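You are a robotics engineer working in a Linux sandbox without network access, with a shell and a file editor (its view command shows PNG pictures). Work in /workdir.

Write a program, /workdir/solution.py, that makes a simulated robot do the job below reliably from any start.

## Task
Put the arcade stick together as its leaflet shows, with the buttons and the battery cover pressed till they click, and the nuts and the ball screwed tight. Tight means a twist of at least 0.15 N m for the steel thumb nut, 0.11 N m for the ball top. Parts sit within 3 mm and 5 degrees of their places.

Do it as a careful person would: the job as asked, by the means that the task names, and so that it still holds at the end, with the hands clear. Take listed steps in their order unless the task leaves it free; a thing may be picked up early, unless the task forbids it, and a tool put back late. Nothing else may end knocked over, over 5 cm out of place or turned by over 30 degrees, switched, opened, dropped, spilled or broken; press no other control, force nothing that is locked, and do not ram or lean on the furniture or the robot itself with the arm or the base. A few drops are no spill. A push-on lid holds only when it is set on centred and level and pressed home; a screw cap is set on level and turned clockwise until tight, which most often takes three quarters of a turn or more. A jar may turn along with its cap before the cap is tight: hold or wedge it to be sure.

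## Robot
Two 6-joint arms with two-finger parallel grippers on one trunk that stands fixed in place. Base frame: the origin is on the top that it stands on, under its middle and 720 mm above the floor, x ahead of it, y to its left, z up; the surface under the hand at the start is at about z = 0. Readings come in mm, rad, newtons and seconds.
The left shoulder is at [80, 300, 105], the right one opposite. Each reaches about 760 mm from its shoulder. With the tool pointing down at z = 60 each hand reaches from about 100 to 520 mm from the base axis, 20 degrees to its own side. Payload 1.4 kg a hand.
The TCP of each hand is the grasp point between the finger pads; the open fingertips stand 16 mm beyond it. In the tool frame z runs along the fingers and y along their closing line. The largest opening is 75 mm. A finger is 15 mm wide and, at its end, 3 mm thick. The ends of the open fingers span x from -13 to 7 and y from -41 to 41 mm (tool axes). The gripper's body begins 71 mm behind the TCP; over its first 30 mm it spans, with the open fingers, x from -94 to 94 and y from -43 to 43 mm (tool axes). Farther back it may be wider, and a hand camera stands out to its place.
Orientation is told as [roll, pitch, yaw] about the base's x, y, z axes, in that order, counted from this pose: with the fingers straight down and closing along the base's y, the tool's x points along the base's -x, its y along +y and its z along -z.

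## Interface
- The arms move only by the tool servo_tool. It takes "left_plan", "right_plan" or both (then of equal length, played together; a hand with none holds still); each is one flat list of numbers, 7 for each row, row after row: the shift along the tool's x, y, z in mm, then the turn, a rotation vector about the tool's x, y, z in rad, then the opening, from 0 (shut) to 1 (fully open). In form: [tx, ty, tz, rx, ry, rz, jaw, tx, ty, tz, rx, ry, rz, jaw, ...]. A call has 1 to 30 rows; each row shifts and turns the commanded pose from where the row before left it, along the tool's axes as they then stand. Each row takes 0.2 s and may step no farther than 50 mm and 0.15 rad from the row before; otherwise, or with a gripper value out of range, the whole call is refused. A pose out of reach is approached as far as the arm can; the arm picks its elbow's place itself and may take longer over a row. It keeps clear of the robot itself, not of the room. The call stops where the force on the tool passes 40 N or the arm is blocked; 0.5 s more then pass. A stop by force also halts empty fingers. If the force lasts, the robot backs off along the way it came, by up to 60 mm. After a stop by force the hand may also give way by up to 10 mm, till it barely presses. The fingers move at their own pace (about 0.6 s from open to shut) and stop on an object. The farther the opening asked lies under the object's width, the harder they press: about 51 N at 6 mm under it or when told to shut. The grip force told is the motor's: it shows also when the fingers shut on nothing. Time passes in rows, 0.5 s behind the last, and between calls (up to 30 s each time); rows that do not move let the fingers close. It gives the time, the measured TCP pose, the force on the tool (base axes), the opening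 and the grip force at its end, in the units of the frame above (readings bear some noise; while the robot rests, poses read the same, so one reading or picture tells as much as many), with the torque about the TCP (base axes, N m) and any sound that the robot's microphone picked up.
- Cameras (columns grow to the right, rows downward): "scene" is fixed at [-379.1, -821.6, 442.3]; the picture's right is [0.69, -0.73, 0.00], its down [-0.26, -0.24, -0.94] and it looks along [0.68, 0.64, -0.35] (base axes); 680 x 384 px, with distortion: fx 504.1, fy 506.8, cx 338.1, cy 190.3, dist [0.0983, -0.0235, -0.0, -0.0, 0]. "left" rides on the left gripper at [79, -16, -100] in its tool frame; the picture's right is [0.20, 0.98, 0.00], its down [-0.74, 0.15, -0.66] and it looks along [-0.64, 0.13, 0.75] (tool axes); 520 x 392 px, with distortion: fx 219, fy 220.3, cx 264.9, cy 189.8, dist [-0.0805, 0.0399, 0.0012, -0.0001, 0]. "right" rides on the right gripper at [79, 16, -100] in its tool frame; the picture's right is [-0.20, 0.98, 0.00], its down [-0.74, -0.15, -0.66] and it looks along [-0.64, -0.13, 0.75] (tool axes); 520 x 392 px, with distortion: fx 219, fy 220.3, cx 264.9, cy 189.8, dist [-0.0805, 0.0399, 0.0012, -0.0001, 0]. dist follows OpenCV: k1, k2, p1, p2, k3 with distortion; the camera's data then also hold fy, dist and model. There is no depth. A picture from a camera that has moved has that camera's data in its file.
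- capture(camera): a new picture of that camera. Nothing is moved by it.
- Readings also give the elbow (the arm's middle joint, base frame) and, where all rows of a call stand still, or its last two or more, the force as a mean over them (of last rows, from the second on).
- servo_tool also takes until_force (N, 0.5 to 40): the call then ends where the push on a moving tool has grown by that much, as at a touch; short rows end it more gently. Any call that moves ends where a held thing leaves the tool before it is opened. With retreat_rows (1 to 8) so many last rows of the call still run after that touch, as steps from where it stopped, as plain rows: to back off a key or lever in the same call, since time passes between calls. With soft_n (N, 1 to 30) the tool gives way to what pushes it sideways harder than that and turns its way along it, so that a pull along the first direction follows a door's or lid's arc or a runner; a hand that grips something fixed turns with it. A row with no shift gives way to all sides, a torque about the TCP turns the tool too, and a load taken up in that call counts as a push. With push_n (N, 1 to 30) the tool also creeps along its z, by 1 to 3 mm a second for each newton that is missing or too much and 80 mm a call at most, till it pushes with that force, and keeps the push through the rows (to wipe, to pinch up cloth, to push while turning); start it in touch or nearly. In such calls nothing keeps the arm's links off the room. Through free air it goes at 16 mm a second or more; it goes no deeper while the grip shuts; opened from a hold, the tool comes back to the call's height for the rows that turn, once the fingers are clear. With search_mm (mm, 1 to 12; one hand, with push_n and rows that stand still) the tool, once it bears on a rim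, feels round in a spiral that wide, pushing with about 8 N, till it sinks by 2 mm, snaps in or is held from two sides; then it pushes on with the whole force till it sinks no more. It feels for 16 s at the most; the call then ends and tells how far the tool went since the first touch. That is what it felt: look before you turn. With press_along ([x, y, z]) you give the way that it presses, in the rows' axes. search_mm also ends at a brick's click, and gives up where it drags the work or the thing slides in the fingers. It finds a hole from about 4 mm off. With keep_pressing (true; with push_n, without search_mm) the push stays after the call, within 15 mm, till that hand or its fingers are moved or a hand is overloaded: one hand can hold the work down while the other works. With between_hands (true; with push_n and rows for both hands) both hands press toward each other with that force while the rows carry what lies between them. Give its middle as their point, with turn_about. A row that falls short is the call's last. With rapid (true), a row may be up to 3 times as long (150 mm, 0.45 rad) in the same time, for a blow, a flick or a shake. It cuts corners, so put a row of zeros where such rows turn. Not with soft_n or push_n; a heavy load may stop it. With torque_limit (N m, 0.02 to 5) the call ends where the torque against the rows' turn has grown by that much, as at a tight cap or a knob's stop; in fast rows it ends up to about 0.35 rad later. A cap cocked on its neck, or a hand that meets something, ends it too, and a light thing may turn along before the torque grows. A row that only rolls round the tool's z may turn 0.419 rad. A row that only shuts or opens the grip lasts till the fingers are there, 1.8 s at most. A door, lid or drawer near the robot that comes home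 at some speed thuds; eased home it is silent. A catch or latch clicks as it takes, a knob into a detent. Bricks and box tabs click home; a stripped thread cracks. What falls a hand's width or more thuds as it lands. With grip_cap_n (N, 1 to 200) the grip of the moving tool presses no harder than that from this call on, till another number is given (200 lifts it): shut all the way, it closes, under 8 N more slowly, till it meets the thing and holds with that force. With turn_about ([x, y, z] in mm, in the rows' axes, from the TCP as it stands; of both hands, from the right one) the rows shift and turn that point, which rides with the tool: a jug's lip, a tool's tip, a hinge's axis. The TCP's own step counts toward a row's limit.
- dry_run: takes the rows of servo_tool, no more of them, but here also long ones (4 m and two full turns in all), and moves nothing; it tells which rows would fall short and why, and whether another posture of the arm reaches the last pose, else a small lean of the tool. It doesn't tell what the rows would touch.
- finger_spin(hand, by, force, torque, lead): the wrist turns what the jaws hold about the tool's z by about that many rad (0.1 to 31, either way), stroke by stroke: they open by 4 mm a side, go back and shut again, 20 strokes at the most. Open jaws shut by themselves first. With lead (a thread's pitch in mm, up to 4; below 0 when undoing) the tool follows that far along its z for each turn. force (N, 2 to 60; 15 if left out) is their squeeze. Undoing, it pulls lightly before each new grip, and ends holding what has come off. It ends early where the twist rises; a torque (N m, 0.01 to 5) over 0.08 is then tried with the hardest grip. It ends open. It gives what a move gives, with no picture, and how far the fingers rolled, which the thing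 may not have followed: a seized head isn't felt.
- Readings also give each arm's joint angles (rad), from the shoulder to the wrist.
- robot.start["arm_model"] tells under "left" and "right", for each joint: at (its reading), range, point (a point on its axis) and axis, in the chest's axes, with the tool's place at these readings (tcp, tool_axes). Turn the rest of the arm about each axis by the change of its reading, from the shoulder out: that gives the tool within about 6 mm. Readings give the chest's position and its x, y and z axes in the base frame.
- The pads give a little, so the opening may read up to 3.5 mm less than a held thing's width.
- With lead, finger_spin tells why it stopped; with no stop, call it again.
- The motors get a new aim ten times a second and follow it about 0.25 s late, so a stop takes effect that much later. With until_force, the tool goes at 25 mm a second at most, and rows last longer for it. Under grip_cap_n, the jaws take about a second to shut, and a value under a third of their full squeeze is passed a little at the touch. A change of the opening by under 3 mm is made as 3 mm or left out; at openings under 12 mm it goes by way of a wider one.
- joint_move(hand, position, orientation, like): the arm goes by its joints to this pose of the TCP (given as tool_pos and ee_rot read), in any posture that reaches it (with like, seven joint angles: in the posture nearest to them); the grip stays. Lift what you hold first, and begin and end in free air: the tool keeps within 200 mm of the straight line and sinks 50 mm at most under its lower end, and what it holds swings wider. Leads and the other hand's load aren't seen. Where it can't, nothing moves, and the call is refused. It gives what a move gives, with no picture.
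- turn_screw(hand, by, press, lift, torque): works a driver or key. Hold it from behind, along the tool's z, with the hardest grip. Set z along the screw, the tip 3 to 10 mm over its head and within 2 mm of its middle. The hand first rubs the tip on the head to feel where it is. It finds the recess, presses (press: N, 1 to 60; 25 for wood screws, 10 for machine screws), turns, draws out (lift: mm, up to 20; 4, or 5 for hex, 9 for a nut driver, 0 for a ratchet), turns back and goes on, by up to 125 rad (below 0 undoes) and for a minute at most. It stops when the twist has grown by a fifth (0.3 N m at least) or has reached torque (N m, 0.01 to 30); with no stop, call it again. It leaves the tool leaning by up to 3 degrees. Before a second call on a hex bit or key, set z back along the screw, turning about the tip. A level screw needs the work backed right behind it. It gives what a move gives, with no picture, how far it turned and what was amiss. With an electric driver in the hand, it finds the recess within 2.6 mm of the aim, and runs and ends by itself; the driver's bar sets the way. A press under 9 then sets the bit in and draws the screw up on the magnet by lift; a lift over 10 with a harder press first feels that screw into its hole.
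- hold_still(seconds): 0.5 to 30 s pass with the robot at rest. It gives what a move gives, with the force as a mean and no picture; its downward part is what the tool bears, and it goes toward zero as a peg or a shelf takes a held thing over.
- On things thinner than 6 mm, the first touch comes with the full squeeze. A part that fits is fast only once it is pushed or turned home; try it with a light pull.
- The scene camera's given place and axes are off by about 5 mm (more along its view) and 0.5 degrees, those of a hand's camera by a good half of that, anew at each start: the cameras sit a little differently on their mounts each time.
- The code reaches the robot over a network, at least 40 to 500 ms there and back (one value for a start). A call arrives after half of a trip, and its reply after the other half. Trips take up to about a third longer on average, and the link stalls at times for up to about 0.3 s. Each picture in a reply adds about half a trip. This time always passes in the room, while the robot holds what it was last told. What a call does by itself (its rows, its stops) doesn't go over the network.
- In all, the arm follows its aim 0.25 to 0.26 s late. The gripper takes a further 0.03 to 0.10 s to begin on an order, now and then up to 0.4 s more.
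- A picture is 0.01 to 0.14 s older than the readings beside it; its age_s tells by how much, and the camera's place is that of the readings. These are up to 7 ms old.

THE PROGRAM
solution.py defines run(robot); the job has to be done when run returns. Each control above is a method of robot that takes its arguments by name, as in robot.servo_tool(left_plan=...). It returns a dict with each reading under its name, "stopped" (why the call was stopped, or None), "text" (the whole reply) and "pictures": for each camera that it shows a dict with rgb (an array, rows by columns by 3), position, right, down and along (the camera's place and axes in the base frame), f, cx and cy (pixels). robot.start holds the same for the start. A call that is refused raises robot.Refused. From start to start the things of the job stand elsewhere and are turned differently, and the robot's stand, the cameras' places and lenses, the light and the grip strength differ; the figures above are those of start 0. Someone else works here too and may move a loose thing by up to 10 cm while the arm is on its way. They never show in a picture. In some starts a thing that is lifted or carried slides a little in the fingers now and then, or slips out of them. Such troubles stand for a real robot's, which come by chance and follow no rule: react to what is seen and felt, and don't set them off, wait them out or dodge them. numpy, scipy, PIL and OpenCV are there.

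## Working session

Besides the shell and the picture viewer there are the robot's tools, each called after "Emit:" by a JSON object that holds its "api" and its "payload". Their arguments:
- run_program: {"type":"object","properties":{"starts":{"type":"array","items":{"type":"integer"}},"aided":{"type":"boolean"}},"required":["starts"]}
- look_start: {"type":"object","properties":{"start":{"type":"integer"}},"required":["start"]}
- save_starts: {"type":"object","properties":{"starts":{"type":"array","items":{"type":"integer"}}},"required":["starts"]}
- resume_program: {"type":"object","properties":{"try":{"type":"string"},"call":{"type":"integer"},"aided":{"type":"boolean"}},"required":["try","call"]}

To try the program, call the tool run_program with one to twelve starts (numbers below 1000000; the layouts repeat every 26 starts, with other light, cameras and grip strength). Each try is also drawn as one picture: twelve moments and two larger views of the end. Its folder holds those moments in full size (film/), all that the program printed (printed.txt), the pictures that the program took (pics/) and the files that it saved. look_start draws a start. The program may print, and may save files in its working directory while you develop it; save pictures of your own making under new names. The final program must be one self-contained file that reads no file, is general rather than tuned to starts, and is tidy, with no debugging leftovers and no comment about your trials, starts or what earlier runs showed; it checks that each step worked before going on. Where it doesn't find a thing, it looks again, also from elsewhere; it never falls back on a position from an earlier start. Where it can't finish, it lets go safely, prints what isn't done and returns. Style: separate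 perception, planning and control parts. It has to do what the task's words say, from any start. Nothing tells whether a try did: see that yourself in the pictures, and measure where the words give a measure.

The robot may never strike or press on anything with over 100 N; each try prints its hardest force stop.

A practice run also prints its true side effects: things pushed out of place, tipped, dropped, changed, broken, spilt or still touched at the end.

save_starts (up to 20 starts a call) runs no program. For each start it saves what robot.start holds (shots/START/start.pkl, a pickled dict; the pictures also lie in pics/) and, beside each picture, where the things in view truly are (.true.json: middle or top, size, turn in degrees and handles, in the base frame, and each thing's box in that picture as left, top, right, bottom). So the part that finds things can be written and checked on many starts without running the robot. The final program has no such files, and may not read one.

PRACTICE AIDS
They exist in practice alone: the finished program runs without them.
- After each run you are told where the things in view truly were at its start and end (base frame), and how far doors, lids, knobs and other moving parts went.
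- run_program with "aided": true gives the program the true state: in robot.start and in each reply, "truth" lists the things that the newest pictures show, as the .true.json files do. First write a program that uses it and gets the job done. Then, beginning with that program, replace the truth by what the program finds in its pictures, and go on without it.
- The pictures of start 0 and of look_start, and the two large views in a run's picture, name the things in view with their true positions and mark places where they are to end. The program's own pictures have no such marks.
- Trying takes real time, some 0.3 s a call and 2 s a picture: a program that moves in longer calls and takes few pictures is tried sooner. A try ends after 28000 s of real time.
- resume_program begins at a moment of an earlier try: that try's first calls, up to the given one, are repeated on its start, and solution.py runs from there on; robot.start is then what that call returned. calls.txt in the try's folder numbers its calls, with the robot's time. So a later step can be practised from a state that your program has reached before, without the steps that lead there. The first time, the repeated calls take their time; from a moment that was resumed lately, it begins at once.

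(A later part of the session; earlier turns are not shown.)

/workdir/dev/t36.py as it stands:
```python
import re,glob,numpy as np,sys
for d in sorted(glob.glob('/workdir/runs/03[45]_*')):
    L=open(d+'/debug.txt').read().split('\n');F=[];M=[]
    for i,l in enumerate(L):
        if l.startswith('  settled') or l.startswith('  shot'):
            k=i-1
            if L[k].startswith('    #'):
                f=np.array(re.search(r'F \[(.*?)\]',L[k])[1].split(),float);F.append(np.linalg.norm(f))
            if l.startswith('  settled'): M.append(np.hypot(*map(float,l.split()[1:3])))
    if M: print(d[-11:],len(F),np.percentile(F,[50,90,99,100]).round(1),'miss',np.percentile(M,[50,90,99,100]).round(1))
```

Emit:
{"api": "run_program", "payload": {"starts": [52,54,56,60,65,66,67,69,71,72,73,74], "aided": true}}

```text
start 52: the program ran to its end; ended at 1878 s after 1054 calls; force stops 0; side effects: none; picture: runs/037_start52/film.png
truly, at the start (base frame, mm): arcade stick case middle [242.0, -205.0, 32.0], turned -84.0 degrees; joystick unit middle [412.0, -234.0, 38.0], turned -28.0 degrees; shaft sleeve middle [405.0, -120.0, 17.0], turned -68.0 degrees; battery pack middle [122.0, -494.0, 17.0], turned -125.0 degrees; battery cover middle [224.0, -448.0, 7.0], turned -80.0 degrees; white arcade button middle [320.0, -514.0, 14.0], turned -89.0 degrees; white arcade button middle [475.0, -505.0, 14.0], turned -83.0 degrees; red arcade button middle [290.0, -395.0, 14.0], turned -93.0 degrees; yellow arcade button middle [359.0, -459.0, 14.0], turned -94.0 degrees; green arcade button middle [356.0, -404.0, 14.0], turned -78.0 degrees; blue arcade button middle [299.0, -460.0, 14.0], turned -95.0 degrees; orange arcade button middle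 [436.0, -333.0, 14.0], turned -101.0 degrees; purple arcade button middle [435.0, -412.0, 14.0], turned -69.0 degrees; steel thumb nut middle [293.0, 62.0, 5.0], turned -61.0 degrees; steel thumb nut middle [228.0, 64.0, 5.0], turned -93.0 degrees; yellow mister bottle middle [142.0, -642.0, 46.0], turned -99.0 degrees
truly, at the end (base frame, mm): arcade stick case middle [242.0, -205.0, 32.0], turned -84.0 degrees; joystick unit middle [226.0, -118.0, 62.0], turned -86.0 degrees; battery cover middle [299.0, -185.0, 53.0], turned 96.0 degrees; white arcade button middle [311.0, -260.0, 45.0], turned -39.0 degrees; white arcade button middle [315.0, -304.0, 45.0], turned 57.0 degrees; red arcade button middle [245.0, -208.0, 45.0], turned -42.0 degrees; yellow arcade button middle [257.0, -255.0, 45.0], turned -58.0 degrees; green arcade button middle [260.0, -303.0, 45.0], turned -57.0 degrees; orange arcade button middle [203.0, -257.0, 45.0], turned -35.0 degrees; purple arcade button middle [206.0, -305.0, 45.0], turned -63.0 degrees; cover plate middle [408.0, 350.0, 7.0], turned -90.0 degrees; switchboard base middle [303.0, 350.0, 37.0], turned -90.0 degrees; red indicator module middle [398.0, 145.0, 19.0], turned -90.0 degrees; rocker module middle [318.0, 145.0, 19.0], turned -90.0 degrees; switchboard leaflet middle [569.0, 420.0, 133.0], turned -90.0 degrees; grid frame middle [203.0, 350.0, 4.0], turned -90.0 degrees
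The arcade stick is put together.
clock 1877.6 calls 1054

start 54: the program ran to its end; ended at 1918 s after 1286 calls; force stops 0; side effects: none; picture: runs/037_start54/film.png
truly, at the start (base frame, mm): arcade stick case middle [292.0, -161.0, 32.0], turned -97.0 degrees; joystick unit middle [475.0, -178.0, 38.0], turned -7.0 degrees; shaft sleeve middle [466.0, -29.0, 17.0], turned -113.0 degrees; dust washer middle [263.0, 84.0, 6.0], turned -95.0 degrees; battery pack middle [254.0, -441.0, 17.0], turned -112.0 degrees; battery cover middle [138.0, -239.0, 7.0], turned -103.0 degrees; white arcade button middle [366.0, -478.0, 14.0], turned -90.0 degrees; white arcade button middle [475.0, -480.0, 14.0], turned -87.0 degrees; red arcade button middle [264.0, -355.0, 14.0], turned -112.0 degrees; yellow arcade button middle [393.0, -408.0, 14.0], turned -68.0 degrees; green arcade button middle [374.0, -343.0, 14.0], turned -74.0 degrees; blue arcade button middle [318.0, -416.0, 14.0], turned -82.0 degrees; orange arcade button middle [467.0, -292.0, 14.0], turned -121.0 degrees; purple arcade button middle [454.0, -390.0, 14.0], turned -95.0 degrees; steel thumb nut middle [355.0, 103.0, 5.0], turned -93.0 degrees; steel thumb nut middle [424.0, 61.0, 5.0], turned -65.0 degrees
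truly, at the end (base frame, mm): arcade stick case middle [292.0, -161.0, 32.0], turned -97.0 degrees; joystick unit middle [294.0, -74.0, 62.0], turned 83.0 degrees; shaft sleeve middle [294.0, -74.0, 71.0], turned -90.0 degrees; dust washer middle [293.0, -74.0, 60.0], turned -57.0 degrees; battery cover middle [352.0, -154.0, 53.0], turned -97.0 degrees; white arcade button middle [347.0, -230.0, 45.0], turned -52.0 degrees; white arcade button middle [342.0, -274.0, 45.0], turned -63.0 degrees; red arcade button middle [293.0, -165.0, 45.0], turned -69.0 degrees; yellow arcade button middle [296.0, -214.0, 45.0], turned -15.0 degrees; green arcade button middle [288.0, -261.0, 45.0], turned -67.0 degrees; blue arcade button middle [240.0, -155.0, 45.0], turned 1.0 degrees; orange arcade button middle [243.0, -203.0, 45.0], turned -128.0 degrees; purple arcade button middle [235.0, -251.0, 45.0], turned -57.0 degrees; steel thumb nut middle [251.0, -67.0, 58.0], turned -120.0 degrees; steel thumb nut middle [338.0, -78.0, 58.0], turned -54.0 degrees; ball top middle [294.0, -74.0, 106.0], turned -95.0 degrees
The arcade stick is put together.
clock 1917.5 calls 1286

start 56: the program ran to its end; ended at 2170 s after 1191 calls; force stops 0; side effects: none; picture: runs/037_start56/film.png
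truly, at the start (base frame, mm): arcade stick case middle [251.0, -213.0, 32.0], turned -94.0 degrees; joystick unit middle [415.0, -250.0, 38.0], turned 26.0 degrees; shaft sleeve middle [359.0, -40.0, 17.0], turned -61.0 degrees; dust washer middle [117.0, -25.0, 6.0], turned -73.0 degrees; battery cover middle [187.0, -420.0, 7.0], turned -101.0 degrees; white arcade button middle [261.0, -518.0, 14.0], turned -78.0 degrees; white arcade button middle [341.0, -531.0, 14.0], turned -78.0 degrees; red arcade button middle [287.0, -393.0, 14.0], turned -89.0 degrees; yellow arcade button middle [357.0, -461.0, 14.0], turned -105.0 degrees; green arcade button middle [359.0, -398.0, 14.0], turned -96.0 degrees; blue arcade button middle [290.0, -465.0, 14.0], turned -72.0 degrees; orange arcade button middle [432.0, -378.0, 14.0], turned -99.0 degrees; purple arcade button middle [432.0, -482.0, 14.0], turned -71.0 degrees; steel thumb nut middle [294.0, 16.0, 5.0], turned -86.0 degrees; steel thumb nut middle [428.0, -83.0, 5.0], turned -66.0 degrees; ball top middle [415.0, -10.0, 16.0], turned -127.0 degrees
truly, at the end (base frame, mm): arcade stick case middle [251.0, -213.0, 32.0], turned -94.0 degrees; joystick unit middle [248.0, -125.0, 62.0], turned 85.0 degrees; shaft sleeve middle [248.0, -124.0, 71.0], turned -61.0 degrees; dust washer middle [248.0, -123.0, 60.0], turned -62.0 degrees; battery cover middle [310.0, -204.0, 53.0], turned 86.0 degrees; white arcade button middle [309.0, -280.0, 45.0], turned -22.0 degrees; white arcade button middle [306.0, -324.0, 45.0], turned -38.0 degrees; red arcade button middle [252.0, -218.0, 45.0], turned -64.0 degrees; yellow arcade button middle [257.0, -266.0, 45.0], turned -80.0 degrees; green arcade button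 middle [251.0, -314.0, 45.0], turned -85.0 degrees; blue arcade button middle [199.0, -210.0, 45.0], turned -31.0 degrees; orange arcade button middle [203.0, -258.0, 45.0], turned -59.0 degrees; purple arcade button middle [198.0, -306.0, 45.0], turned -136.0 degrees; steel thumb nut middle [293.0, -128.0, 58.0], turned -122.0 degrees; steel thumb nut middle [205.0, -122.0, 58.0], turned -162.0 degrees; ball top middle [248.0, -125.0, 106.0], turned -131.0 degrees
The arcade stick is put together.
clock 2169.4 calls 1191

start 60: the program ran to its end; ended at 1673 s after 1194 calls; force stops 0; side effects: none; picture: runs/037_start60/film.png
truly, at the start (base frame, mm): arcade stick case middle [345.0, -192.0, 32.0], turned -89.0 degrees; joystick unit middle [482.0, -175.0, 38.0], turned -3.0 degrees; shaft sleeve middle [401.0, -1.0, 17.0], turned -101.0 degrees; dust washer middle [217.0, 3.0, 6.0], turned -58.0 degrees; battery pack middle [165.0, -391.0, 17.0], turned -124.0 degrees; battery cover middle [241.0, -442.0, 7.0], turned -115.0 degrees; white arcade button middle [367.0, -525.0, 14.0], turned -117.0 degrees; white arcade button middle [295.0, -517.0, 14.0], turned -65.0 degrees; red arcade button middle [328.0, -394.0, 14.0], turned -81.0 degrees; yellow arcade button middle [408.0, -448.0, 14.0], turned -88.0 degrees; green arcade button middle [388.0, -366.0, 14.0], turned -99.0 degrees; blue arcade button middle [313.0, -455.0, 14.0], turned -74.0 degrees; orange arcade button middle [488.0, -350.0, 14.0], turned -59.0 degrees; purple arcade button middle [504.0, -471.0, 14.0], turned -108.0 degrees; steel thumb nut middle [357.0, 51.0, 5.0], turned -101.0 degrees; steel thumb nut middle [467.0, 40.0, 5.0], turned -101.0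 degrees
truly, at the end (base frame, mm): arcade stick case middle [344.0, -192.0, 32.0], turned -89.0 degrees; joystick unit middle [335.0, -104.0, 62.0], turned 90.0 degrees; shaft sleeve middle [335.0, -103.0, 71.0], turned -115.0 degrees; dust washer middle [335.0, -102.0, 60.0], turned -71.0 degrees; battery cover middle [403.0, -177.0, 53.0], turned 91.0 degrees; white arcade button middle [409.0, -297.0, 45.0], turned -85.0 degrees; white arcade button middle [408.0, -253.0, 45.0], turned -19.0 degrees; red arcade button middle [346.0, -196.0, 45.0], turned -50.0 degrees; yellow arcade button middle [355.0, -244.0, 45.0], turned -57.0 degrees; green arcade button middle [354.0, -292.0, 45.0], turned -98.0 degrees; blue arcade button middle [292.0, -193.0, 45.0], turned -28.0 degrees; orange arcade button middle [301.0, -241.0, 45.0], turned -13.0 degrees; purple arcade button middle [300.0, -289.0, 45.0], turned -99.0 degrees; steel thumb nut middle [379.0, -103.0, 58.0], turned 57.0 degrees; steel thumb nut middle [291.0, -105.0, 58.0], turned -163.0 degrees; ball top middle [335.0, -104.0, 106.0], turned -54.0 degrees
The arcade stick is put together.
clock 1673.0 calls 1194

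start 65: the program ran to its end; ended at 1679 s after 1226 calls; force stops 0; side effects: none; picture: runs/037_start65/film.png
truly, at the start (base frame, mm): arcade stick case middle [335.0, -155.0, 32.0], turned -90.0 degrees; joystick unit middle [486.0, -133.0, 38.0], turned 3.0 degrees; shaft sleeve middle [496.0, -13.0, 17.0], turned -75.0 degrees; dust washer middle [195.0, 40.0, 6.0], turned -115.0 degrees; battery pack middle [248.0, -454.0, 17.0], turned -109.0 degrees; battery cover middle [182.0, -280.0, 7.0], turned -116.0 degrees; white arcade button middle [274.0, -352.0, 14.0], turned -103.0 degrees; white arcade button middle [303.0, -429.0, 14.0], turned -80.0 degrees; red arcade button middle [332.0, -341.0, 14.0], turned -68.0 degrees; yellow arcade button middle [410.0, -405.0, 14.0], turned -95.0 degrees; green arcade button middle [490.0, -231.0, 14.0], turned -70.0 degrees; blue arcade button middle [399.0, -345.0, 14.0], turned -71.0 degrees; orange arcade button middle [475.0, -327.0, 14.0], turned -88.0 degrees; purple arcade button middle [485.0, -404.0, 14.0], turned -99.0 degrees; steel thumb nut middle [390.0, 101.0, 5.0], turned -109.0 degrees; ball top middle [480.0, 43.0, 16.0], turned -91.0 degrees
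truly, at the end (base frame, mm): arcade stick case middle [335.0, -155.0, 32.0], turned -90.0 degrees; joystick unit middle [327.0, -67.0, 62.0], turned 90.0 degrees; shaft sleeve middle [327.0, -66.0, 71.0], turned 166.0 degrees; dust washer middle [326.0, -66.0, 60.0], turned -144.0 degrees; battery cover middle [394.0, -142.0, 53.0], turned -90.0 degrees; white arcade button middle [398.0, -262.0, 45.0], turned -88.0 degrees; white arcade button middle [398.0, -218.0, 45.0], turned -35.0 degrees; red arcade button middle [337.0, -159.0, 45.0], turned -32.0 degrees; yellow arcade button middle [345.0, -207.0, 45.0], turned -81.0 degrees; green arcade button middle [343.0, -255.0, 45.0], turned -116.0 degrees; blue arcade button middle [283.0, -155.0, 45.0], turned -56.0 degrees; orange arcade button middle [291.0, -203.0, 45.0], turned -28.0 degrees; purple arcade button middle [289.0, -251.0, 45.0], turned -69.0 degrees; steel thumb nut middle [371.0, -67.0, 58.0], turned 150.0 degrees; steel thumb nut middle [283.0, -67.0, 58.0], turned 179.0 degrees; ball top middle [327.0, -67.0, 106.0], turned -105.0 degrees
The arcade stick is put together.
clock 1679.4 calls 1226

start 66: the program ran to its end; ended at 1698 s after 1089 calls; force stops 0; side effects: none; picture: runs/037_start66/film.png
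truly, at the start (base frame, mm): arcade stick case middle [297.0, -214.0, 32.0], turned -88.0 degrees; joystick unit middle [433.0, -137.0, 38.0], turned 2.0 degrees; shaft sleeve middle [264.0, -7.0, 17.0], turned -85.0 degrees; dust washer middle [157.0, -72.0, 6.0], turned -95.0 degrees; battery pack middle [172.0, -520.0, 17.0], turned -84.0 degrees; battery cover middle [132.0, -384.0, 7.0], turned -63.0 degrees; white arcade button middle [403.0, -465.0, 14.0], turned -109.0 degrees; white arcade button middle [382.0, -522.0, 14.0], turned -94.0 degrees; red arcade button middle [289.0, -403.0, 14.0], turned -98.0 degrees; yellow arcade button middle [337.0, -462.0, 14.0], turned -92.0 degrees; green arcade button middle [349.0, -403.0, 14.0], turned -95.0 degrees; blue arcade button middle [246.0, -461.0, 14.0], turned -65.0 degrees; orange arcade button middle [416.0, -401.0, 14.0], turned -86.0 degrees; purple arcade button middle [489.0, -456.0, 14.0], turned -92.0 degrees; steel thumb nut middle [164.0, 0.0, 5.0], turned -104.0 degrees; steel thumb nut middle [308.0, 83.0, 5.0], turned -74.0 degrees
truly, at the end (base frame, mm): arcade stick case middle [297.0, -214.0, 32.0], turned -88.0 degrees; joystick unit middle [287.0, -127.0, 62.0], turned 91.0 degrees; shaft sleeve middle [286.0, -127.0, 71.0], turned -130.0 degrees; dust washer middle [285.0, -127.0, 60.0], turned -124.0 degrees; battery cover middle [356.0, -198.0, 53.0], turned 92.0 degrees; white arcade button middle [363.0, -318.0, 45.0], turned -78.0 degrees; white arcade button middle [362.0, -274.0, 45.0], turned -62.0 degrees; red arcade button middle [299.0, -218.0, 45.0], turned -52.0 degrees; yellow arcade button middle [309.0, -266.0, 45.0], turned -61.0 degrees; green arcade button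 middle [308.0, -314.0, 45.0], turned -79.0 degrees; blue arcade button middle [245.0, -216.0, 45.0], turned -4.0 degrees; orange arcade button middle [255.0, -263.0, 45.0], turned -40.0 degrees; purple arcade button middle [254.0, -311.0, 45.0], turned 0.0 degrees; steel thumb nut middle [243.0, -128.0, 58.0], turned 152.0 degrees; steel thumb nut middle [331.0, -125.0, 58.0], turned -131.0 degrees; ball top middle [287.0, -127.0, 106.0], turned -120.0 degrees
The arcade stick is put together.
clock 1698.0 calls 1089

start 67: the program ran to its end; ended at 1467 s after 992 calls; force stops 0; side effects: none; picture: runs/037_start67/film.png
truly, at the start (base frame, mm): arcade stick case middle [252.0, -203.0, 32.0], turned -98.0 degrees; joystick unit middle [417.0, -277.0, 38.0], turned 6.0 degrees; shaft sleeve middle [202.0, -15.0, 17.0], turned -100.0 degrees; dust washer middle [260.0, 1.0, 6.0], turned -99.0 degrees; battery pack middle [138.0, -481.0, 17.0], turned -115.0 degrees; battery cover middle [226.0, -399.0, 7.0], turned -101.0 degrees; white arcade button middle [389.0, -535.0, 14.0], turned -84.0 degrees; red arcade button middle [292.0, -394.0, 14.0], turned -113.0 degrees; yellow arcade button middle [361.0, -465.0, 14.0], turned -94.0 degrees; green arcade button middle [355.0, -390.0, 14.0], turned -101.0 degrees; blue arcade button middle [244.0, -477.0, 14.0], turned -67.0 degrees; orange arcade button middle [429.0, -382.0, 14.0], turned -88.0 degrees; purple arcade button middle [466.0, -471.0, 14.0], turned -78.0 degrees; steel thumb nut middle [276.0, 71.0, 5.0], turned -93.0 degrees; steel thumb nut middle [225.0, 71.0, 5.0], turned -79.0 degrees; ball top middle [430.0, -56.0, 16.0], turned -77.0 degrees
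truly, at the end (base frame, mm): arcade stick case middle [252.0, -203.0, 32.0], turned -98.0 degrees; joystick unit middle [255.0, -113.0, 62.0], turned 82.0 degrees; shaft sleeve middle [255.0, -114.0, 71.0], turned -105.0 degrees; dust washer middle [255.0, -114.0, 60.0], turned -121.0 degrees; battery cover middle [312.0, -196.0, 53.0], turned 83.0 degrees; white arcade button middle [306.0, -272.0, 45.0], turned -38.0 degrees; white arcade button middle [300.0, -316.0, 45.0], turned -31.0 degrees; red arcade button middle [253.0, -207.0, 45.0], turned -91.0 degrees; yellow arcade button middle [255.0, -256.0, 45.0], turned -71.0 degrees; green arcade button middle [247.0, -303.0, 45.0], turned -93.0 degrees; blue arcade button middle [200.0, -196.0, 45.0], turned 31.0 degrees; orange arcade button middle [202.0, -245.0, 45.0], turned -35.0 degrees; steel thumb nut middle [212.0, -109.0, 58.0], turned -86.0 degrees; steel thumb nut middle [299.0, -120.0, 58.0], turned -136.0 degrees; ball top middle [255.0, -113.0, 106.0], turned -100.0 degrees; cover plate middle [408.0, 350.0, 7.0], turned -90.0 degrees
The arcade stick is put together.
clock 1466.9 calls 992

start 69: the program ran to its end; ended at 1696 s after 1080 calls; force stops 0; side effects: none; picture: runs/037_start69/film.png
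truly, at the start (base frame, mm): arcade stick case middle [261.0, -202.0, 32.0], turned -94.0 degrees; joystick unit middle [434.0, -184.0, 38.0], turned 3.0 degrees; shaft sleeve middle [204.0, -22.0, 17.0], turned -62.0 degrees; dust washer middle [111.0, -40.0, 6.0], turned -93.0 degrees; battery pack middle [120.0, -419.0, 17.0], turned -123.0 degrees; battery cover middle [200.0, -413.0, 7.0], turned -111.0 degrees; white arcade button middle [307.0, -517.0, 14.0], turned -116.0 degrees; white arcade button middle [406.0, -534.0, 14.0], turned -104.0 degrees; red arcade button middle [282.0, -392.0, 14.0], turned -119.0 degrees; yellow arcade button middle [342.0, -450.0, 14.0], turned -92.0 degrees; green arcade button middle [359.0, -381.0, 14.0], turned -76.0 degrees; blue arcade button middle [228.0, -495.0, 14.0], turned -110.0 degrees; orange arcade button middle [416.0, -376.0, 14.0], turned -85.0 degrees; purple arcade button middle [401.0, -456.0, 14.0], turned -86.0 degrees; steel thumb nut middle [275.0, 91.0, 5.0], turned -89.0 degrees; yellow mister bottle middle [142.0, -642.0, 46.0], turned -99.0 degrees
truly, at the end (base frame, mm): arcade stick case middle [261.0, -202.0, 32.0], turned -94.0 degrees; joystick unit middle [258.0, -112.0, 62.0], turned 86.0 degrees; battery cover middle [321.0, -192.0, 53.0], turned 86.0 degrees; white arcade button middle [320.0, -268.0, 45.0], turned -60.0 degrees; white arcade button middle [317.0, -312.0, 45.0], turned -123.0 degrees; red arcade button middle [263.0, -206.0, 45.0], turned -92.0 degrees; yellow arcade button middle [267.0, -254.0, 45.0], turned -66.0 degrees; green arcade button middle [262.0, -302.0, 45.0], turned -65.0 degrees; orange arcade button middle [214.0, -247.0, 45.0], turned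 -88.0 degrees; purple arcade button middle [209.0, -294.0, 45.0], turned -89.0 degrees; cover plate middle [408.0, 350.0, 7.0], turned -90.0 degrees; switchboard base middle [303.0, 350.0, 37.0], turned -90.0 degrees; red indicator module middle [398.0, 145.0, 19.0], turned -90.0 degrees; rocker module middle [318.0, 145.0, 19.0], turned -90.0 degrees; switchboard leaflet middle [569.0, 420.0, 133.0], turned -90.0 degrees; grid frame middle [203.0, 350.0, 4.0], turned -90.0 degrees
The arcade stick is put together.
clock 1696.2 calls 1080

start 71: the program ran to its end; ended at 2010 s after 1059 calls; force stops 0; side effects: none; picture: runs/037_start71/film.png
truly, at the start (base frame, mm): arcade stick case middle [263.0, -205.0, 32.0], turned -88.0 degrees; joystick unit middle [409.0, -262.0, 38.0], turned 0.0 degrees; shaft sleeve middle [393.0, -91.0, 17.0], turned -122.0 degrees; dust washer middle [141.0, -18.0, 6.0], turned -73.0 degrees; battery pack middle [122.0, -472.0, 17.0], turned -124.0 degrees; battery cover middle [216.0, -413.0, 7.0], turned -118.0 degrees; white arcade button middle [216.0, -491.0, 14.0], turned -59.0 degrees; white arcade button middle [361.0, -507.0, 14.0], turned -88.0 degrees; red arcade button middle [286.0, -390.0, 14.0], turned -55.0 degrees; yellow arcade button middle [351.0, -442.0, 14.0], turned -89.0 degrees; green arcade button middle [352.0, -378.0, 14.0], turned -87.0 degrees; blue arcade button middle [297.0, -459.0, 14.0], turned -77.0 degrees; orange arcade button middle [437.0, -361.0, 14.0], turned -98.0 degrees; purple arcade button middle [458.0, -468.0, 14.0], turned -106.0 degrees; steel thumb nut middle [211.0, 37.0, 5.0], turned -102.0 degrees; ball top middle [410.0, -13.0, 16.0],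 turned -61.0 degrees
truly, at the end (base frame, mm): arcade stick case middle [263.0, -205.0, 32.0], turned -88.0 degrees; joystick unit middle [253.0, -116.0, 62.0], turned 91.0 degrees; dust washer middle [254.0, -116.0, 60.0], turned -100.0 degrees; battery cover middle [321.0, -189.0, 53.0], turned 92.0 degrees; white arcade button middle [329.0, -309.0, 45.0], turned 8.0 degrees; white arcade button middle [328.0, -265.0, 45.0], turned -57.0 degrees; red arcade button middle [265.0, -209.0, 45.0], turned -23.0 degrees; yellow arcade button middle [274.0, -256.0, 45.0], turned -57.0 degrees; green arcade button middle [274.0, -305.0, 45.0], turned -84.0 degrees; blue arcade button middle [211.0, -206.0, 45.0], turned -30.0 degrees; orange arcade button middle [220.0, -254.0, 45.0], turned -21.0 degrees; purple arcade button middle [220.0, -302.0, 45.0], turned -104.0 degrees; steel thumb nut middle [296.0, -116.0, 58.0], turned -32.0 degrees; ball top middle [253.0, -116.0, 106.0], turned -149.0 degrees; cover plate middle [408.0, 350.0, 7.0], turned -90.0 degrees; switchboard base middle [303.0, 350.0, 37.0], turned -90.0 degrees
The arcade stick is put together.
clock 2009.2 calls 1059

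start 72: the program ran to its end; ended at 1574 s after 1084 calls; force stops 0; side effects: none; picture: runs/037_start72/film.png
truly, at the start (base frame, mm): arcade stick case middle [243.0, -205.0, 32.0], turned -92.0 degrees; joystick unit middle [389.0, -185.0, 38.0], turned -10.0 degrees; shaft sleeve middle [311.0, -10.0, 17.0], turned -79.0 degrees; battery pack middle [133.0, -448.0, 17.0], turned -78.0 degrees; battery cover middle [215.0, -429.0, 7.0], turned -90.0 degrees; white arcade button middle [298.0, -517.0, 14.0], turned -70.0 degrees; white arcade button middle [399.0, -525.0, 14.0], turned -73.0 degrees; red arcade button middle [293.0, -393.0, 14.0], turned -103.0 degrees; yellow arcade button middle [409.0, -333.0, 14.0], turned -56.0 degrees; green arcade button middle [357.0, -401.0, 14.0], turned -99.0 degrees; blue arcade button middle [344.0, -461.0, 14.0], turned -68.0 degrees; orange arcade button middle [428.0, -399.0, 14.0], turned -94.0 degrees; purple arcade button middle [413.0, -455.0, 14.0], turned -90.0 degrees; steel thumb nut middle [413.0, -11.0, 5.0], turned -122.0 degrees; ball top middle [413.0, -75.0, 16.0], turned -117.0 degrees; cover plate middle [408.0, 350.0, 7.0], turned -90.0 degrees
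truly, at the end (base frame, mm): arcade stick case middle [243.0, -205.0, 32.0], turned -91.0 degrees; joystick unit middle [237.0, -117.0, 62.0], turned 88.0 degrees; shaft sleeve middle [237.0, -118.0, 71.0], turned -96.0 degrees; dust washer middle [237.0, -117.0, 60.0], turned -123.0 degrees; battery cover middle [302.0, -193.0, 53.0], turned 88.0 degrees; white arcade button middle [303.0, -313.0, 45.0], turned -26.0 degrees; white arcade button middle [304.0, -269.0, 45.0], turned -30.0 degrees; red arcade button middle [244.0, -209.0, 45.0], turned -73.0 degrees; yellow arcade button middle [251.0, -258.0, 45.0], turned -58.0 degrees; green arcade button middle [248.0, -306.0, 45.0], turned -85.0 degrees; blue arcade button middle [191.0, -204.0, 45.0], turned -24.0 degrees; orange arcade button middle [197.0, -252.0, 45.0], turned -50.0 degrees; purple arcade button middle [194.0, -300.0, 45.0], turned -107.0 degrees; steel thumb nut middle [281.0, -118.0, 58.0], turned 142.0 degrees; steel thumb nut middle [193.0, -116.0, 58.0], turned -146.0 degrees; ball top middle [237.0, -117.0, 106.0], turned -119.0 degrees
The arcade stick is put together.
clock 1574.3 calls 1084

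start 73: the program ran to its end; ended at 1627 s after 1154 calls; force stops 0; side effects: none; picture: runs/037_start73/film.png
truly, at the start (base frame, mm): arcade stick case middle [252.0, -199.0, 32.0], turned -86.0 degrees; joystick unit middle [430.0, -118.0, 38.0], turned 2.0 degrees; shaft sleeve middle [255.0, -27.0, 17.0], turned -111.0 degrees; dust washer middle [175.0, -11.0, 6.0], turned -74.0 degrees; battery cover middle [224.0, -397.0, 7.0], turned -99.0 degrees; white arcade button middle [281.0, -472.0, 14.0], turned -89.0 degrees; white arcade button middle [344.0, -535.0, 14.0], turned -92.0 degrees; red arcade button middle [283.0, -391.0, 14.0], turned -90.0 degrees; yellow arcade button middle [344.0, -461.0, 14.0], turned -98.0 degrees; green arcade button middle [415.0, -323.0, 14.0], turned -58.0 degrees; blue arcade button middle [352.0, -389.0, 14.0], turned -91.0 degrees; orange arcade button middle [408.0, -392.0, 14.0], turned -94.0 degrees; purple arcade button middle [452.0, -490.0, 14.0], turned -77.0 degrees; steel thumb nut middle [240.0, 63.0, 5.0], turned -85.0 degrees; ball top middle [428.0, -6.0, 16.0], turned -58.0 degrees; yellow mister bottle middle [142.0, -642.0, 46.0], turned -99.0 degrees
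truly, at the end (base frame, mm): arcade stick case middle [252.0, -200.0, 32.0], turned -86.0 degrees; joystick unit middle [237.0, -113.0, 62.0], turned 94.0 degrees; shaft sleeve middle [237.0, -113.0, 71.0], turned -104.0 degrees; dust washer middle [236.0, -114.0, 60.0], turned -145.0 degrees; battery cover middle [310.0, -181.0, 53.0], turned -86.0 degrees; white arcade button middle [320.0, -257.0, 45.0], turned -40.0 degrees; white arcade button middle [323.0, -301.0, 45.0], turned -43.0 degrees; red arcade button middle [255.0, -203.0, 45.0], turned -41.0 degrees; yellow arcade button middle [266.0, -251.0, 45.0], turned -64.0 degrees; green arcade button middle [267.0, -299.0, 45.0], turned -54.0 degrees; blue arcade button middle [200.0, -203.0, 45.0], turned -57.0 degrees; orange arcade button middle [212.0, -251.0, 45.0], turned -105.0 degrees; purple arcade button middle [213.0, -299.0, 45.0], turned -88.0 degrees; steel thumb nut middle [282.0, -109.0, 58.0], turned -134.0 degrees; steel thumb nut middle [194.0, -115.0, 58.0], turned -76.0 degrees; ball top middle [237.0, -113.0, 106.0], turned -54.0 degrees
The arcade stick is put together.
clock 1626.5 calls 1154

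start 74: the program ran to its end; ended at 1508 s after 1054 calls; force stops 0; side effects: none; picture: runs/037_start74/film.png
truly, at the start (base frame, mm): arcade stick case middle [248.0, -209.0, 32.0], turned -90.0 degrees; joystick unit middle [424.0, -159.0, 38.0], turned -15.0 degrees; shaft sleeve middle [225.0, -11.0, 17.0], turned -83.0 degrees; dust washer middle [271.0, 31.0, 6.0], turned -91.0 degrees; battery pack middle [197.0, -502.0, 17.0], turned -106.0 degrees; battery cover middle [189.0, -409.0, 7.0], turned -105.0 degrees; white arcade button middle [398.0, -469.0, 14.0], turned -99.0 degrees; white arcade button middle [375.0, -517.0, 14.0], turned -80.0 degrees; red arcade button middle [275.0, -386.0, 14.0], turned -86.0 degrees; yellow arcade button middle [339.0, -441.0, 14.0], turned -92.0 degrees; green arcade button middle [418.0, -322.0, 14.0], turned -111.0 degrees; blue arcade button middle [261.0, -488.0, 14.0], turned -83.0 degrees; orange arcade button middle [425.0, -397.0, 14.0], turned -101.0 degrees; purple arcade button middle [338.0, -387.0, 14.0], turned -78.0 degrees; steel thumb nut middle [186.0, 41.0, 5.0], turned -62.0 degrees; steel thumb nut middle [333.0, 21.0, 5.0], turned -55.0 degrees
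truly, at the end (base frame, mm): arcade stick case middle [247.0, -209.0, 32.0], turned -90.0 degrees; joystick unit middle [239.0, -122.0, 62.0], turned 90.0 degrees; dust washer middle [240.0, -122.0, 60.0], turned -59.0 degrees; battery cover middle [307.0, -195.0, 53.0], turned 90.0 degrees; white arcade button middle [310.0, -271.0, 45.0], turned -68.0 degrees; white arcade button middle [310.0, -315.0, 45.0], turned -49.0 degrees; red arcade button middle [249.0, -213.0, 45.0], turned -56.0 degrees; yellow arcade button middle [257.0, -261.0, 45.0], turned -62.0 degrees; green arcade button middle [255.0, -309.0, 45.0], turned -66.0 degrees; blue arcade button middle [195.0, -209.0, 45.0], turned -38.0 degrees; orange arcade button middle [203.0, -257.0, 45.0], turned -70.0 degrees; purple arcade button middle [201.0, -305.0, 45.0], turned -94.0 degrees; steel thumb nut middle [196.0, -121.0, 58.0], turned -31.0 degrees; steel thumb nut middle [284.0, -121.0, 58.0], turned -50.0 degrees; ball top middle [239.0, -122.0, 106.0], turned -51.0 degrees; cover plate middle [408.0, 350.0, 7.0], turned -90.0 degrees
The arcade stick is put together.
clock 1508.3 calls 1054
```

```bash
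cd /workdir; cp -r src tmp/src_037; python3 dev/sm.py 037 | cut -c1-260; OMP_NUM_THREADS=1 sed 's/03\[45\]/037/' dev/t36.py > tmp/t.py; python3 tmp/t.py
```

```text
037_start52 end t 1876 survey ['16 / 16']
   8 orange button  r5 l8 c14 g1.00 set(0.4 -0.3) in1 [ 0.2 0.4 -8.6] snap F12.6 z-16.6 |1x LOST joystick unit; orange button d [-0.7 
   10 joystick unit r46 l-0 c32 g0.87 set(0.7 -0.3) in1 [ 0.7 0.9 -11.6] |1x NEW joystick unit [ 406. -205.] 0.75;
037_start54 end t 1916 survey ['16 / 16']
   1 battery cover  r48 l-0 c32 PLANS4 g0.90 g0.93 set(0.4 -0.5) inFAIL1 [-2.3 0.8 8. ] set(0.6 -0.2) inFAIL1 [ 0.4 0.1 10.1] set(0.5 -0.3) inFAIL1 [-0.4 1.2 9.9] set(0.2 -0.2) inFAIL1 [-1.7 1.5 9.4] set(0.3 0.6) inFAIL1 [0. 1.5 9.8] set(0.6 0.3) inFAIL1 [ 0.5
   6 red button     r5 l-0 c15 PLANS4 g1.00 set(0.7 0.4) in1 [-0.7 0.2 -9.7] snap F12.6 z-17.6 |1x NEW red button [ 254. -438.] 0.94; LOST r |1x LOST red button;
   15 ball top      r-8 l8 c25 PLANS4 g0.86 g0.88 set(0.6 0.0) in1 [ 1.9 -0.2 47.2] turns3.0 strokes 5 stops 1 Mz 0.79 |1x SETDOWN [314.   41.6   0. ] yaw -0.0 tilt 0.0
037_start56 end t 2168 survey ['16 / 16']
   1 battery cover  r-59 l-0 c42 g0.95 set(0.4 -0.1) inFAIL1 [1.3 1.5 9.9] set(0.8 0.2) inFAIL1 [-0.7 1.6 9. ] set(0.9 0.1) inFAIL1 [1.5 1.1 9.3] set(0.6 0.3) inFAIL1 [-1. 0.3 8.6] set(0.5 1.3) inFAIL1 [0.5 1.4 8.9] set(0.8 0.5) in1 [-0.1 -0.8 1.6] snap F14.1 
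   12 thumb nut     r-7 l-0 c42 g0.82 set(2.3 -2.0) inFAIL2 [ 2.3 0.3 17.8] set(1.5 0.9) in1 [-0.6 0.2 12.9] turns6.1 strokes 11 stops 1 Mz 0.46
037_start60 end t 1672 survey ['16 / 16']
   1 battery cover  r-77 l-0 c23 g0.75 set(0.6 0.2) in1 [1.1 0.6 1.9] snap F13.4 z-1.8 |1x SLID [ 0.02 -0.05 15.74] axis [-1.   0.2] 
037_start65 end t 1678 survey ['16 / 16']
   6 red button     r-6 l-0 c16 PLANS4 g0.88 set(0.4 -0.6) in1 [ 0.3 -0.1 -9.1] snap F16.1 z-17.4 |1x NEW red button [ 276. -334.] 1.00; LOST r |1x LOST red button;
   12 thumb nut     r48 l16 c13 g0.00 set(1.2 1.2) in1 [-0.1 0.4 14.4] turns6.1 strokes 11 stops 1 Mz 0.53 |1x SLID [ 0.89 -0.22 18.11] axis [-15.3  -0.3
   15 ball top      r7 l8 c24 PLANS4 g0.85 g0.85 set(1.0 0.3) inFAIL1 [-3.2 -1. 54.1] set(0.7 0.9) in1 [ 0.7 -1.8 47.5] turns3.0 strokes 5 stops 1 Mz 0.61 |1x SETDOWN [312.9  42.6   0. ] yaw -0.0 tilt 0.0
037_start66 end t 1697 survey ['16 / 16']
   1 battery cover  r-10 l-16 c25 g0.98 set(0.6 1.7) in1 [0.1 0.2 3. ] snap F19.7 z-3.6 |2x may_pass False #97 r 108 73.4
037_start67 end t 1466 survey ['16 / 16']
037_start69 end t 1695 survey ['16 / 16']
037_start71 end t 2008 survey ['16 / 16']
   3 white button   r3 l-0 c34 PLANS4 g1.00 set(0.6 -0.2) inFAIL1 [-0.5 -2. -1.5] set(0.2 -0.6) in1 [ 0.3 -0.4 -9.9] snap F14.1 z-18. |1x NEW white button [ 174. -528.] 1.00; LOST |1x LOST white button;
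037_start72 end t 1573 survey ['16 / 16']
   1 battery cover  r-54 l-0 c30 g0.97 set(1.3 -0.6) inFAIL1 [-0.2 0.3 9. ] set(0.4 0.3) inFAIL1 [0. 0.4 9.3] set(0.3 -0.5) inFAIL1 [ 0.9 -0.6 9.1] set(0.7 -0.5) inFAIL1 [-0.8 1. 9.1] set(0.6 0.3) inFAIL1 [-0.6 1.4 9.4] set(0.7 0.6) inFAIL1 [0.3 0.1 9.2] set(0
037_start73 end t 1626 survey ['16 / 16']
   1 battery cover  r113 l8 c13 g0.98 set(0.8 1.6) inFAIL1 [ 0.1 -1.8 8.1] set(0.3 -0.9) inFAIL2 [-0.2 2. 8.1] set(0.7 1.9) inFAIL2 [0.1 0.4 8. ] set(0.9 0.4) inFAIL1 [-3.6 0.4 8.5] set(0.8 -0.0) inFAIL2 [0.5 1.2 8. ] set(0.6 0.2) inFAIL2 [ 0.8 -0.7 8.2] set(0
   3 white button   r-4 l-0 c33 g1.00 set(0.7 0.2) inFAIL1 [ 1.4 2.8 -1.8] set(0.6 -0.9) in2 [ 0.1 1.1 -5.6] snap F11.9 z-18.2
   7 purple button  r-3 l8 c48 g1.00 set(0.7 0.5) inFAIL2 [-1. -2.1 -3.3] set(0.7 0.4) in1 [ 0.3 0.6 -7.8] snap F18.3 z-19.9
037_start74 end t 1507 survey ['16 / 16']
   0 battery pack   r-49 l-0 c22 g1.00 set(0.8 -0.8) in1 [ 0.3 0.1 -9.9] |1x SLID [-0.84 -0.25 39.43] axis [ 0.4 -0.2] 
   7 purple button  r-0 l-0 c59 PLANS4 g1.00 set(0.5 0.3) in1 [ 0.3 -0.2 -7.9] snap F11.5 z-16.4 |1x NEW purple button [ 364. -473.] 0.98; |1x LOST purple button; |1x case None places 1
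037_start52 190 [1.5 2.7 3.9 5. ] miss [1.  1.5 2.1 2.9]
037_start54 226 [1.7 3.8 5.9 7.1] miss [0.9 1.5 2.8 3.5]
037_start56 211 [1.7 3.1 4.6 6.3] miss [1.  1.6 2.1 3. ]
037_start60 192 [1.7 3.5 5.  5.7] miss [1.3 2.  3.8 4.8]
037_start65 202 [2.  4.3 5.7 7.8] miss [1.2 1.8 3.  3.6]
037_start66 190 [1.6 3.  4.9 5.5] miss [1.1 1.6 3.  4.2]
037_start67 185 [1.7 3.5 4.7 6.7] miss [0.9 1.4 1.9 2.3]
037_start69 190 [1.7 3.3 5.5 6. ] miss [1.  1.7 2.2 2.7]
037_start71 189 [1.5 2.7 4.9 5.3] miss [1.  1.7 2.3 2.3]
037_start72 196 [1.6 2.6 4.7 5.7] miss [0.9 1.4 2.7 2.7]
037_start73 208 [1.5 3.2 5.  5.7] miss [1.  1.6 2.8 3.6]
037_start74 190 [1.6 3.4 6.5 6.7] miss [1.1 1.7 3.2 3.3]
```

View /workdir/runs/037_start52/film.png

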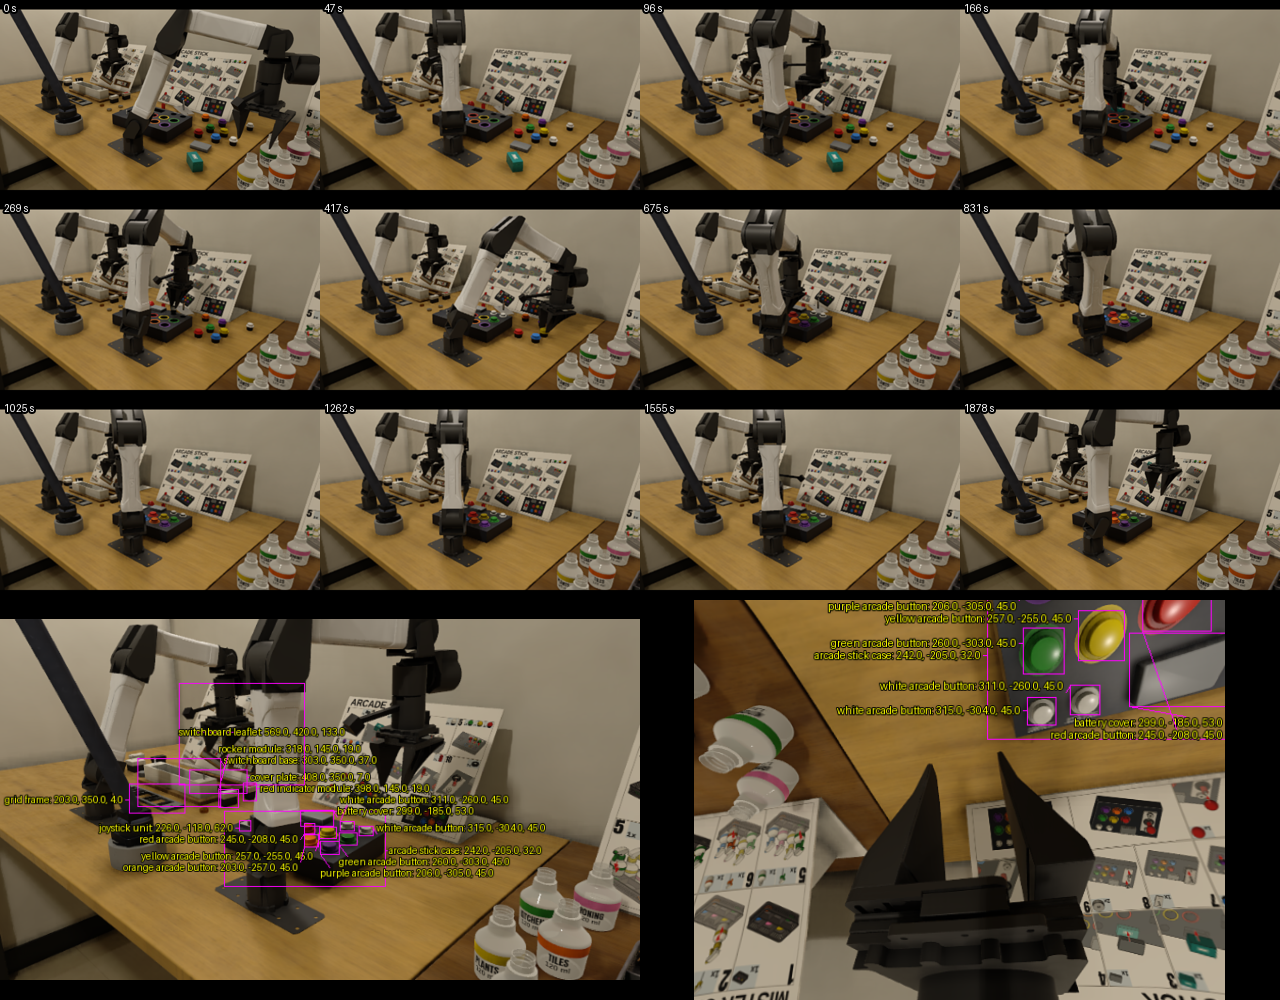

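```bash
cd /workdir; python3 dev/sm.py -v 037 035 | grep -E "^0|1 battery cover" | sed -E 's/set\([^)]*\) //g' | cut -c1-420
```

```text
037_start52 end t 1876 survey ['16 / 16']
   1 battery cover  r-37 l-0 c28 g0.97 in1 [ 0.8 -0.3 0.9] snap F19.9 z-2.2
037_start54 end t 1916 survey ['16 / 16']
   1 battery cover  r48 l-0 c32 PLANS4 g0.90 g0.93 inFAIL1 [-2.3 0.8 8. ] inFAIL1 [ 0.4 0.1 10.1] inFAIL1 [-0.4 1.2 9.9] inFAIL1 [-1.7 1.5 9.4] inFAIL1 [0. 1.5 9.8] inFAIL1 [ 0.5 -0.3 9.5] inFAIL1 [1.5 1.2 9.2] inFAIL1 [ 0.5 -0.3 9.5] inFAIL1 [2.5 1.7 8.8] inFAIL1 [-0.5 -0.4 8.6] inFAIL1 [-2.4 2.5 8.9] inFAIL1 [-0.2 -1.3 9. ] inFAIL1 [-1.2 0. 8.7] in1 [ 1.7 -1.8 3.7] snap F19.3 z-2.3 |1x SETDOWN [ 117.9 -104.8    0. 
037_start56 end t 2168 survey ['16 / 16']
   1 battery cover  r-59 l-0 c42 g0.95 inFAIL1 [1.3 1.5 9.9] inFAIL1 [-0.7 1.6 9. ] inFAIL1 [1.5 1.1 9.3] inFAIL1 [-1. 0.3 8.6] inFAIL1 [0.5 1.4 8.9] in1 [-0.1 -0.8 1.6] snap F14.1 z-0.2 |1x SLID [ 0.45  0.17 13.74] axis [-2.6 -0.1] 
037_start60 end t 1672 survey ['16 / 16']
   1 battery cover  r-77 l-0 c23 g0.75 in1 [1.1 0.6 1.9] snap F13.4 z-1.8 |1x SLID [ 0.02 -0.05 15.74] axis [-1.   0.2] 
037_start65 end t 1678 survey ['16 / 16']
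   1 battery cover  r54 l-0 c13 g0.90 inFAIL1 [ 3.9 -1.2 8.3] inFAIL1 [0.5 3.3 8.4] in1 [ 0.3 -0.6 0.7] snap F21.2 z-2.2
037_start66 end t 1697 survey ['16 / 16']
   1 battery cover  r-10 l-16 c25 g0.98 in1 [0.1 0.2 3. ] snap F19.7 z-3.6 |2x may_pass False #97 r 108 73.4
037_start67 end t 1466 survey ['16 / 16']
   1 battery cover  r-70 l-0 c17 g0.94 in1 [-0.1 -0.2 1.3] snap F19.9 z-1.6
037_start69 end t 1695 survey ['16 / 16']
   1 battery cover  r-73 l-0 c24 g0.98 in1 [1.3 0.6 1.5] snap F18.9 z-1.7
037_start71 end t 2008 survey ['16 / 16']
   1 battery cover  r-81 l-0 c26 g0.92 in1 [ 0.3 -0.2 1.7] snap F19.4 z-2.6
037_start72 end t 1573 survey ['16 / 16']
   1 battery cover  r-54 l-0 c30 g0.97 inFAIL1 [-0.2 0.3 9. ] inFAIL1 [0. 0.4 9.3] inFAIL1 [ 0.9 -0.6 9.1] inFAIL1 [-0.8 1. 9.1] inFAIL1 [-0.6 1.4 9.4] inFAIL1 [0.3 0.1 9.2] in1 [0.7 0.6 1.6] snap F21.7 z0.1 |1x SLID [-1.65  0.06 14.39] axis [0.2 0.2] 0.
037_start73 end t 1626 survey ['16 / 16']
   1 battery cover  r113 l8 c13 g0.98 inFAIL1 [ 0.1 -1.8 8.1] inFAIL2 [-0.2 2. 8.1] inFAIL2 [0.1 0.4 8. ] inFAIL1 [-3.6 0.4 8.5] inFAIL2 [0.5 1.2 8. ] inFAIL2 [ 0.8 -0.7 8.2] inFAIL1 [-2.3 0.8 8.1] in1 [ 1.5 -1.8 2.9] snap F19.7 z-2.1
037_start74 end t 1507 survey ['16 / 16']
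   1 battery cover  r-63 l-0 c31 g0.98 in1 [ 0.7 -0.2 0.7] snap F12.6 z-1.7
035_start27 end t 1299 survey ['15 / 16']
   1 battery cover  r109 l-16 c-2 PLANS4 |1x GAVEUP the battery cover could not be set in |3x DRAG [ 152. -288.] [ 0. 70.] roll -48 tilt |57x may_pass False #73 r 95 50.0 |4x NEW battery cover [516. -47.] 0.68; |2x LOST battery cover; |16x TROUBLE the hand finds no way to a place
035_start29 end t 1204 survey ['16 / 16']
   1 battery cover  r-61 l-0 c32 g0.98 inFAIL1 [-0.1 1. 8.8] in1 [0.3 0.2 2.1] snap F15.8 z-0.9
035_start31 end t 1395 survey ['15 / 16']
   1 battery cover  r-55 l-0 c19 g0.95 in1 [-0.2 -0.8 1.6] snap F19. z-1.3
035_start32 end t 1315 survey ['16 / 16']
   1 battery cover  r-61 l-0 c42 g0.95 in1 [-0.2 -0.4 1.3] snap F20.1 z-1.7
035_start33 end t 1171 survey ['16 / 16']
   1 battery cover  r-57 l-0 c14 g0.81 in1 [ 0.8 -0.5 1.6] snap F19.2 z-3.2
035_start35 end t 1350 survey ['16 / 16']
   1 battery cover  r-47 l-0 c21 g0.95 inFAIL2 [-0.1 -1.3 7.9] inFAIL2 [0.5 0.6 8.2] in1 [ 1. -1. 3.4] snap F17.7 z-1.6
035_start36 end t 541 survey ['16 / 16']
   1 battery cover  r-48 l-0 c30 g1.00 inFAIL1 [0.6 0.7 8. ] in1 [ 1.2 -0.2 2.2] snap F20. z-1.8
035_start37 end t 1140 survey ['16 / 16']
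   1 battery cover  r-66 l-0 c13 g0.95 in1 [0.9 0.8 0.7] snap F23.3 z-1.2
035_start38 end t 1177 survey ['16 / 16']
   1 battery cover  r-44 l-0 c18 g0.97 inFAIL1 [-2.6 0.2 10.9] inFAIL1 [-1.3 1. 10.8] in1 [1.9 0.4 2.9] snap F21.9 z-0.9 |1x SLID [-0.38  0.22 13.72] axis [-2.7 -0.2] 
035_start42 end t 1178 survey ['16 / 16']
   1 battery cover  r-42 l-0 c24 g0.94 inFAIL1 [-0.1 -0.8 8.1] inFAIL2 [-2.1 -1.3 7.8] in1 [ 1.4 -0.3 5.5] snap F23.5 z0.9 |3x SLID [ 0.87  0.18 18.81] axis [-0.1  0.1] 
035_start44 end t 1355 survey ['15 / 16']
   1 battery cover  r-67 l-0 c26 g0.90 inFAIL2 [ 0.7 -2.1 7.5] inFAIL2 [0.9 0.4 7.6] in1 [ 1.5 -0.2 1.1] snap F15. z-2.7
035_start50 end t 1180 survey ['16 / 16']
   1 battery cover  r-64 l8 c10 g1.00 inFAIL1 [-1. 0. 8.6] inFAIL1 [-0.5 -2. 8.2] in1 [ 0.1 -0.9 2. ] snap F21.9 z-1.9
```

```bash
cd /workdir; awk '/=== 1 /,/=== 2 /' runs/037_start72/debug.txt | grep -v "^  shot" | cut -c1-150 | sed -n '10,200p' | grep -E "grasped|case|feel_in|held|TROUB|snap|part \[.* [0-9]\.[0-9]\]" | head -70
```

```text
  grasped [-1.67 -0.03 15.46] axis [0.2 0.1] 0.97
  case [-0.61 -0.4   0.14 -0.02 -0.04  0.23] places 1
  held same
  case [-0.51  0.2   0.21 -0.04 -0.03  0.14] places 1
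  held SLID [-1.65  0.06 14.39] axis [0.2 0.2] 0.93
  feel_in False
  case [ 0.28  0.4   0.1  -0.02 -0.01 -0.1 ] places 1
  held same
    #144 t186 n4 tcp [ 318.8 -194.    69.7] y88 F [0.  1.9 8.7] Mz 0.01 w 38.0 g 33.5 part [0.  0.4 9.3]  
  feel_in False
  case [-0.29 -0.22  0.11 -0.02 -0.02  0.09] places 1
  held same
    #152 t194 n3 tcp [ 317.8 -194.6   69.5] y89 F [ 0.1  1.7 10.2] Mz 0.04 w 38.0 g 33.5 part [ 0.9 -0.6  9.1]  
  feel_in False
  case [ 0.73  0.51  0.08 -0.01 -0.01 -0.21] places 1
  held same
    #160 t202 n3 tcp [ 319.5 -193.1   69.5] y88 F [1.6 1.1 7.9] Mz 0.01 w 38.0 g 33.8 part [-0.8  1.   9.1]  
  feel_in False
  case [-0.1   0.14  0.15 -0.03 -0.01  0.02] places 1
  held same
    #171 t212 n4 tcp [ 319.8 -193.4   69.8] y89 F [1.3 1.4 8. ] Mz -0.01 w 38.0 g 34.6 part [-0.6  1.4  9.4]  
  feel_in False
  case [-0.05 -0.11  0.12 -0.02 -0.03  0.01] places 1
  held same
    #186 t227 n4 tcp [ 318.4 -194.2   69.6] y88 F [-0.1  1.3  7.2] Mz 0.02 w 38.0 g 33.3 part [0.3 0.1 9.2]  
  feel_in False
  case [ 0.23  0.47  0.09 -0.01 -0.01 -0.01] places 1
  held same
    #196 t237 n4 tcp [ 319.1 -194.5   62. ] y88 F [-0.2  0.1  6.7] Mz -0.02 w 38.0 g 33.7 part [0.7 0.6 1.6]  
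  feel_in True
    #197 t238 n1 tcp [ 319.1 -194.7   61.9] y88 F [1.5 0.7 1.5] Mz -0.03 w 38.0 g 33.4 part [0.8 0.6 1.5]  
    #198 t239 n4 tcp [ 318.9 -193.9   61.6] y88 F [ 0.5 -0.8  8.9] Mz -0.02 w 38.0 g 33.9 part [0.  0.3 1.2]  
    #199 t241 n5 tcp [ 319.1 -194.4   61.6] y88 F [-0.8 -1.1 14.3] Mz -0.02 w 38.0 g 33.5 part [0.5 0.6 1.2]  
    #200 t242 n6 tcp [ 318.4 -193.3   60.5] y88 F [-2.6 -1.6 21.7] Mz 0.03 w 38.0 g 33.7 part [-0.6 -0.2  0.1]  ['heard: snap']
```

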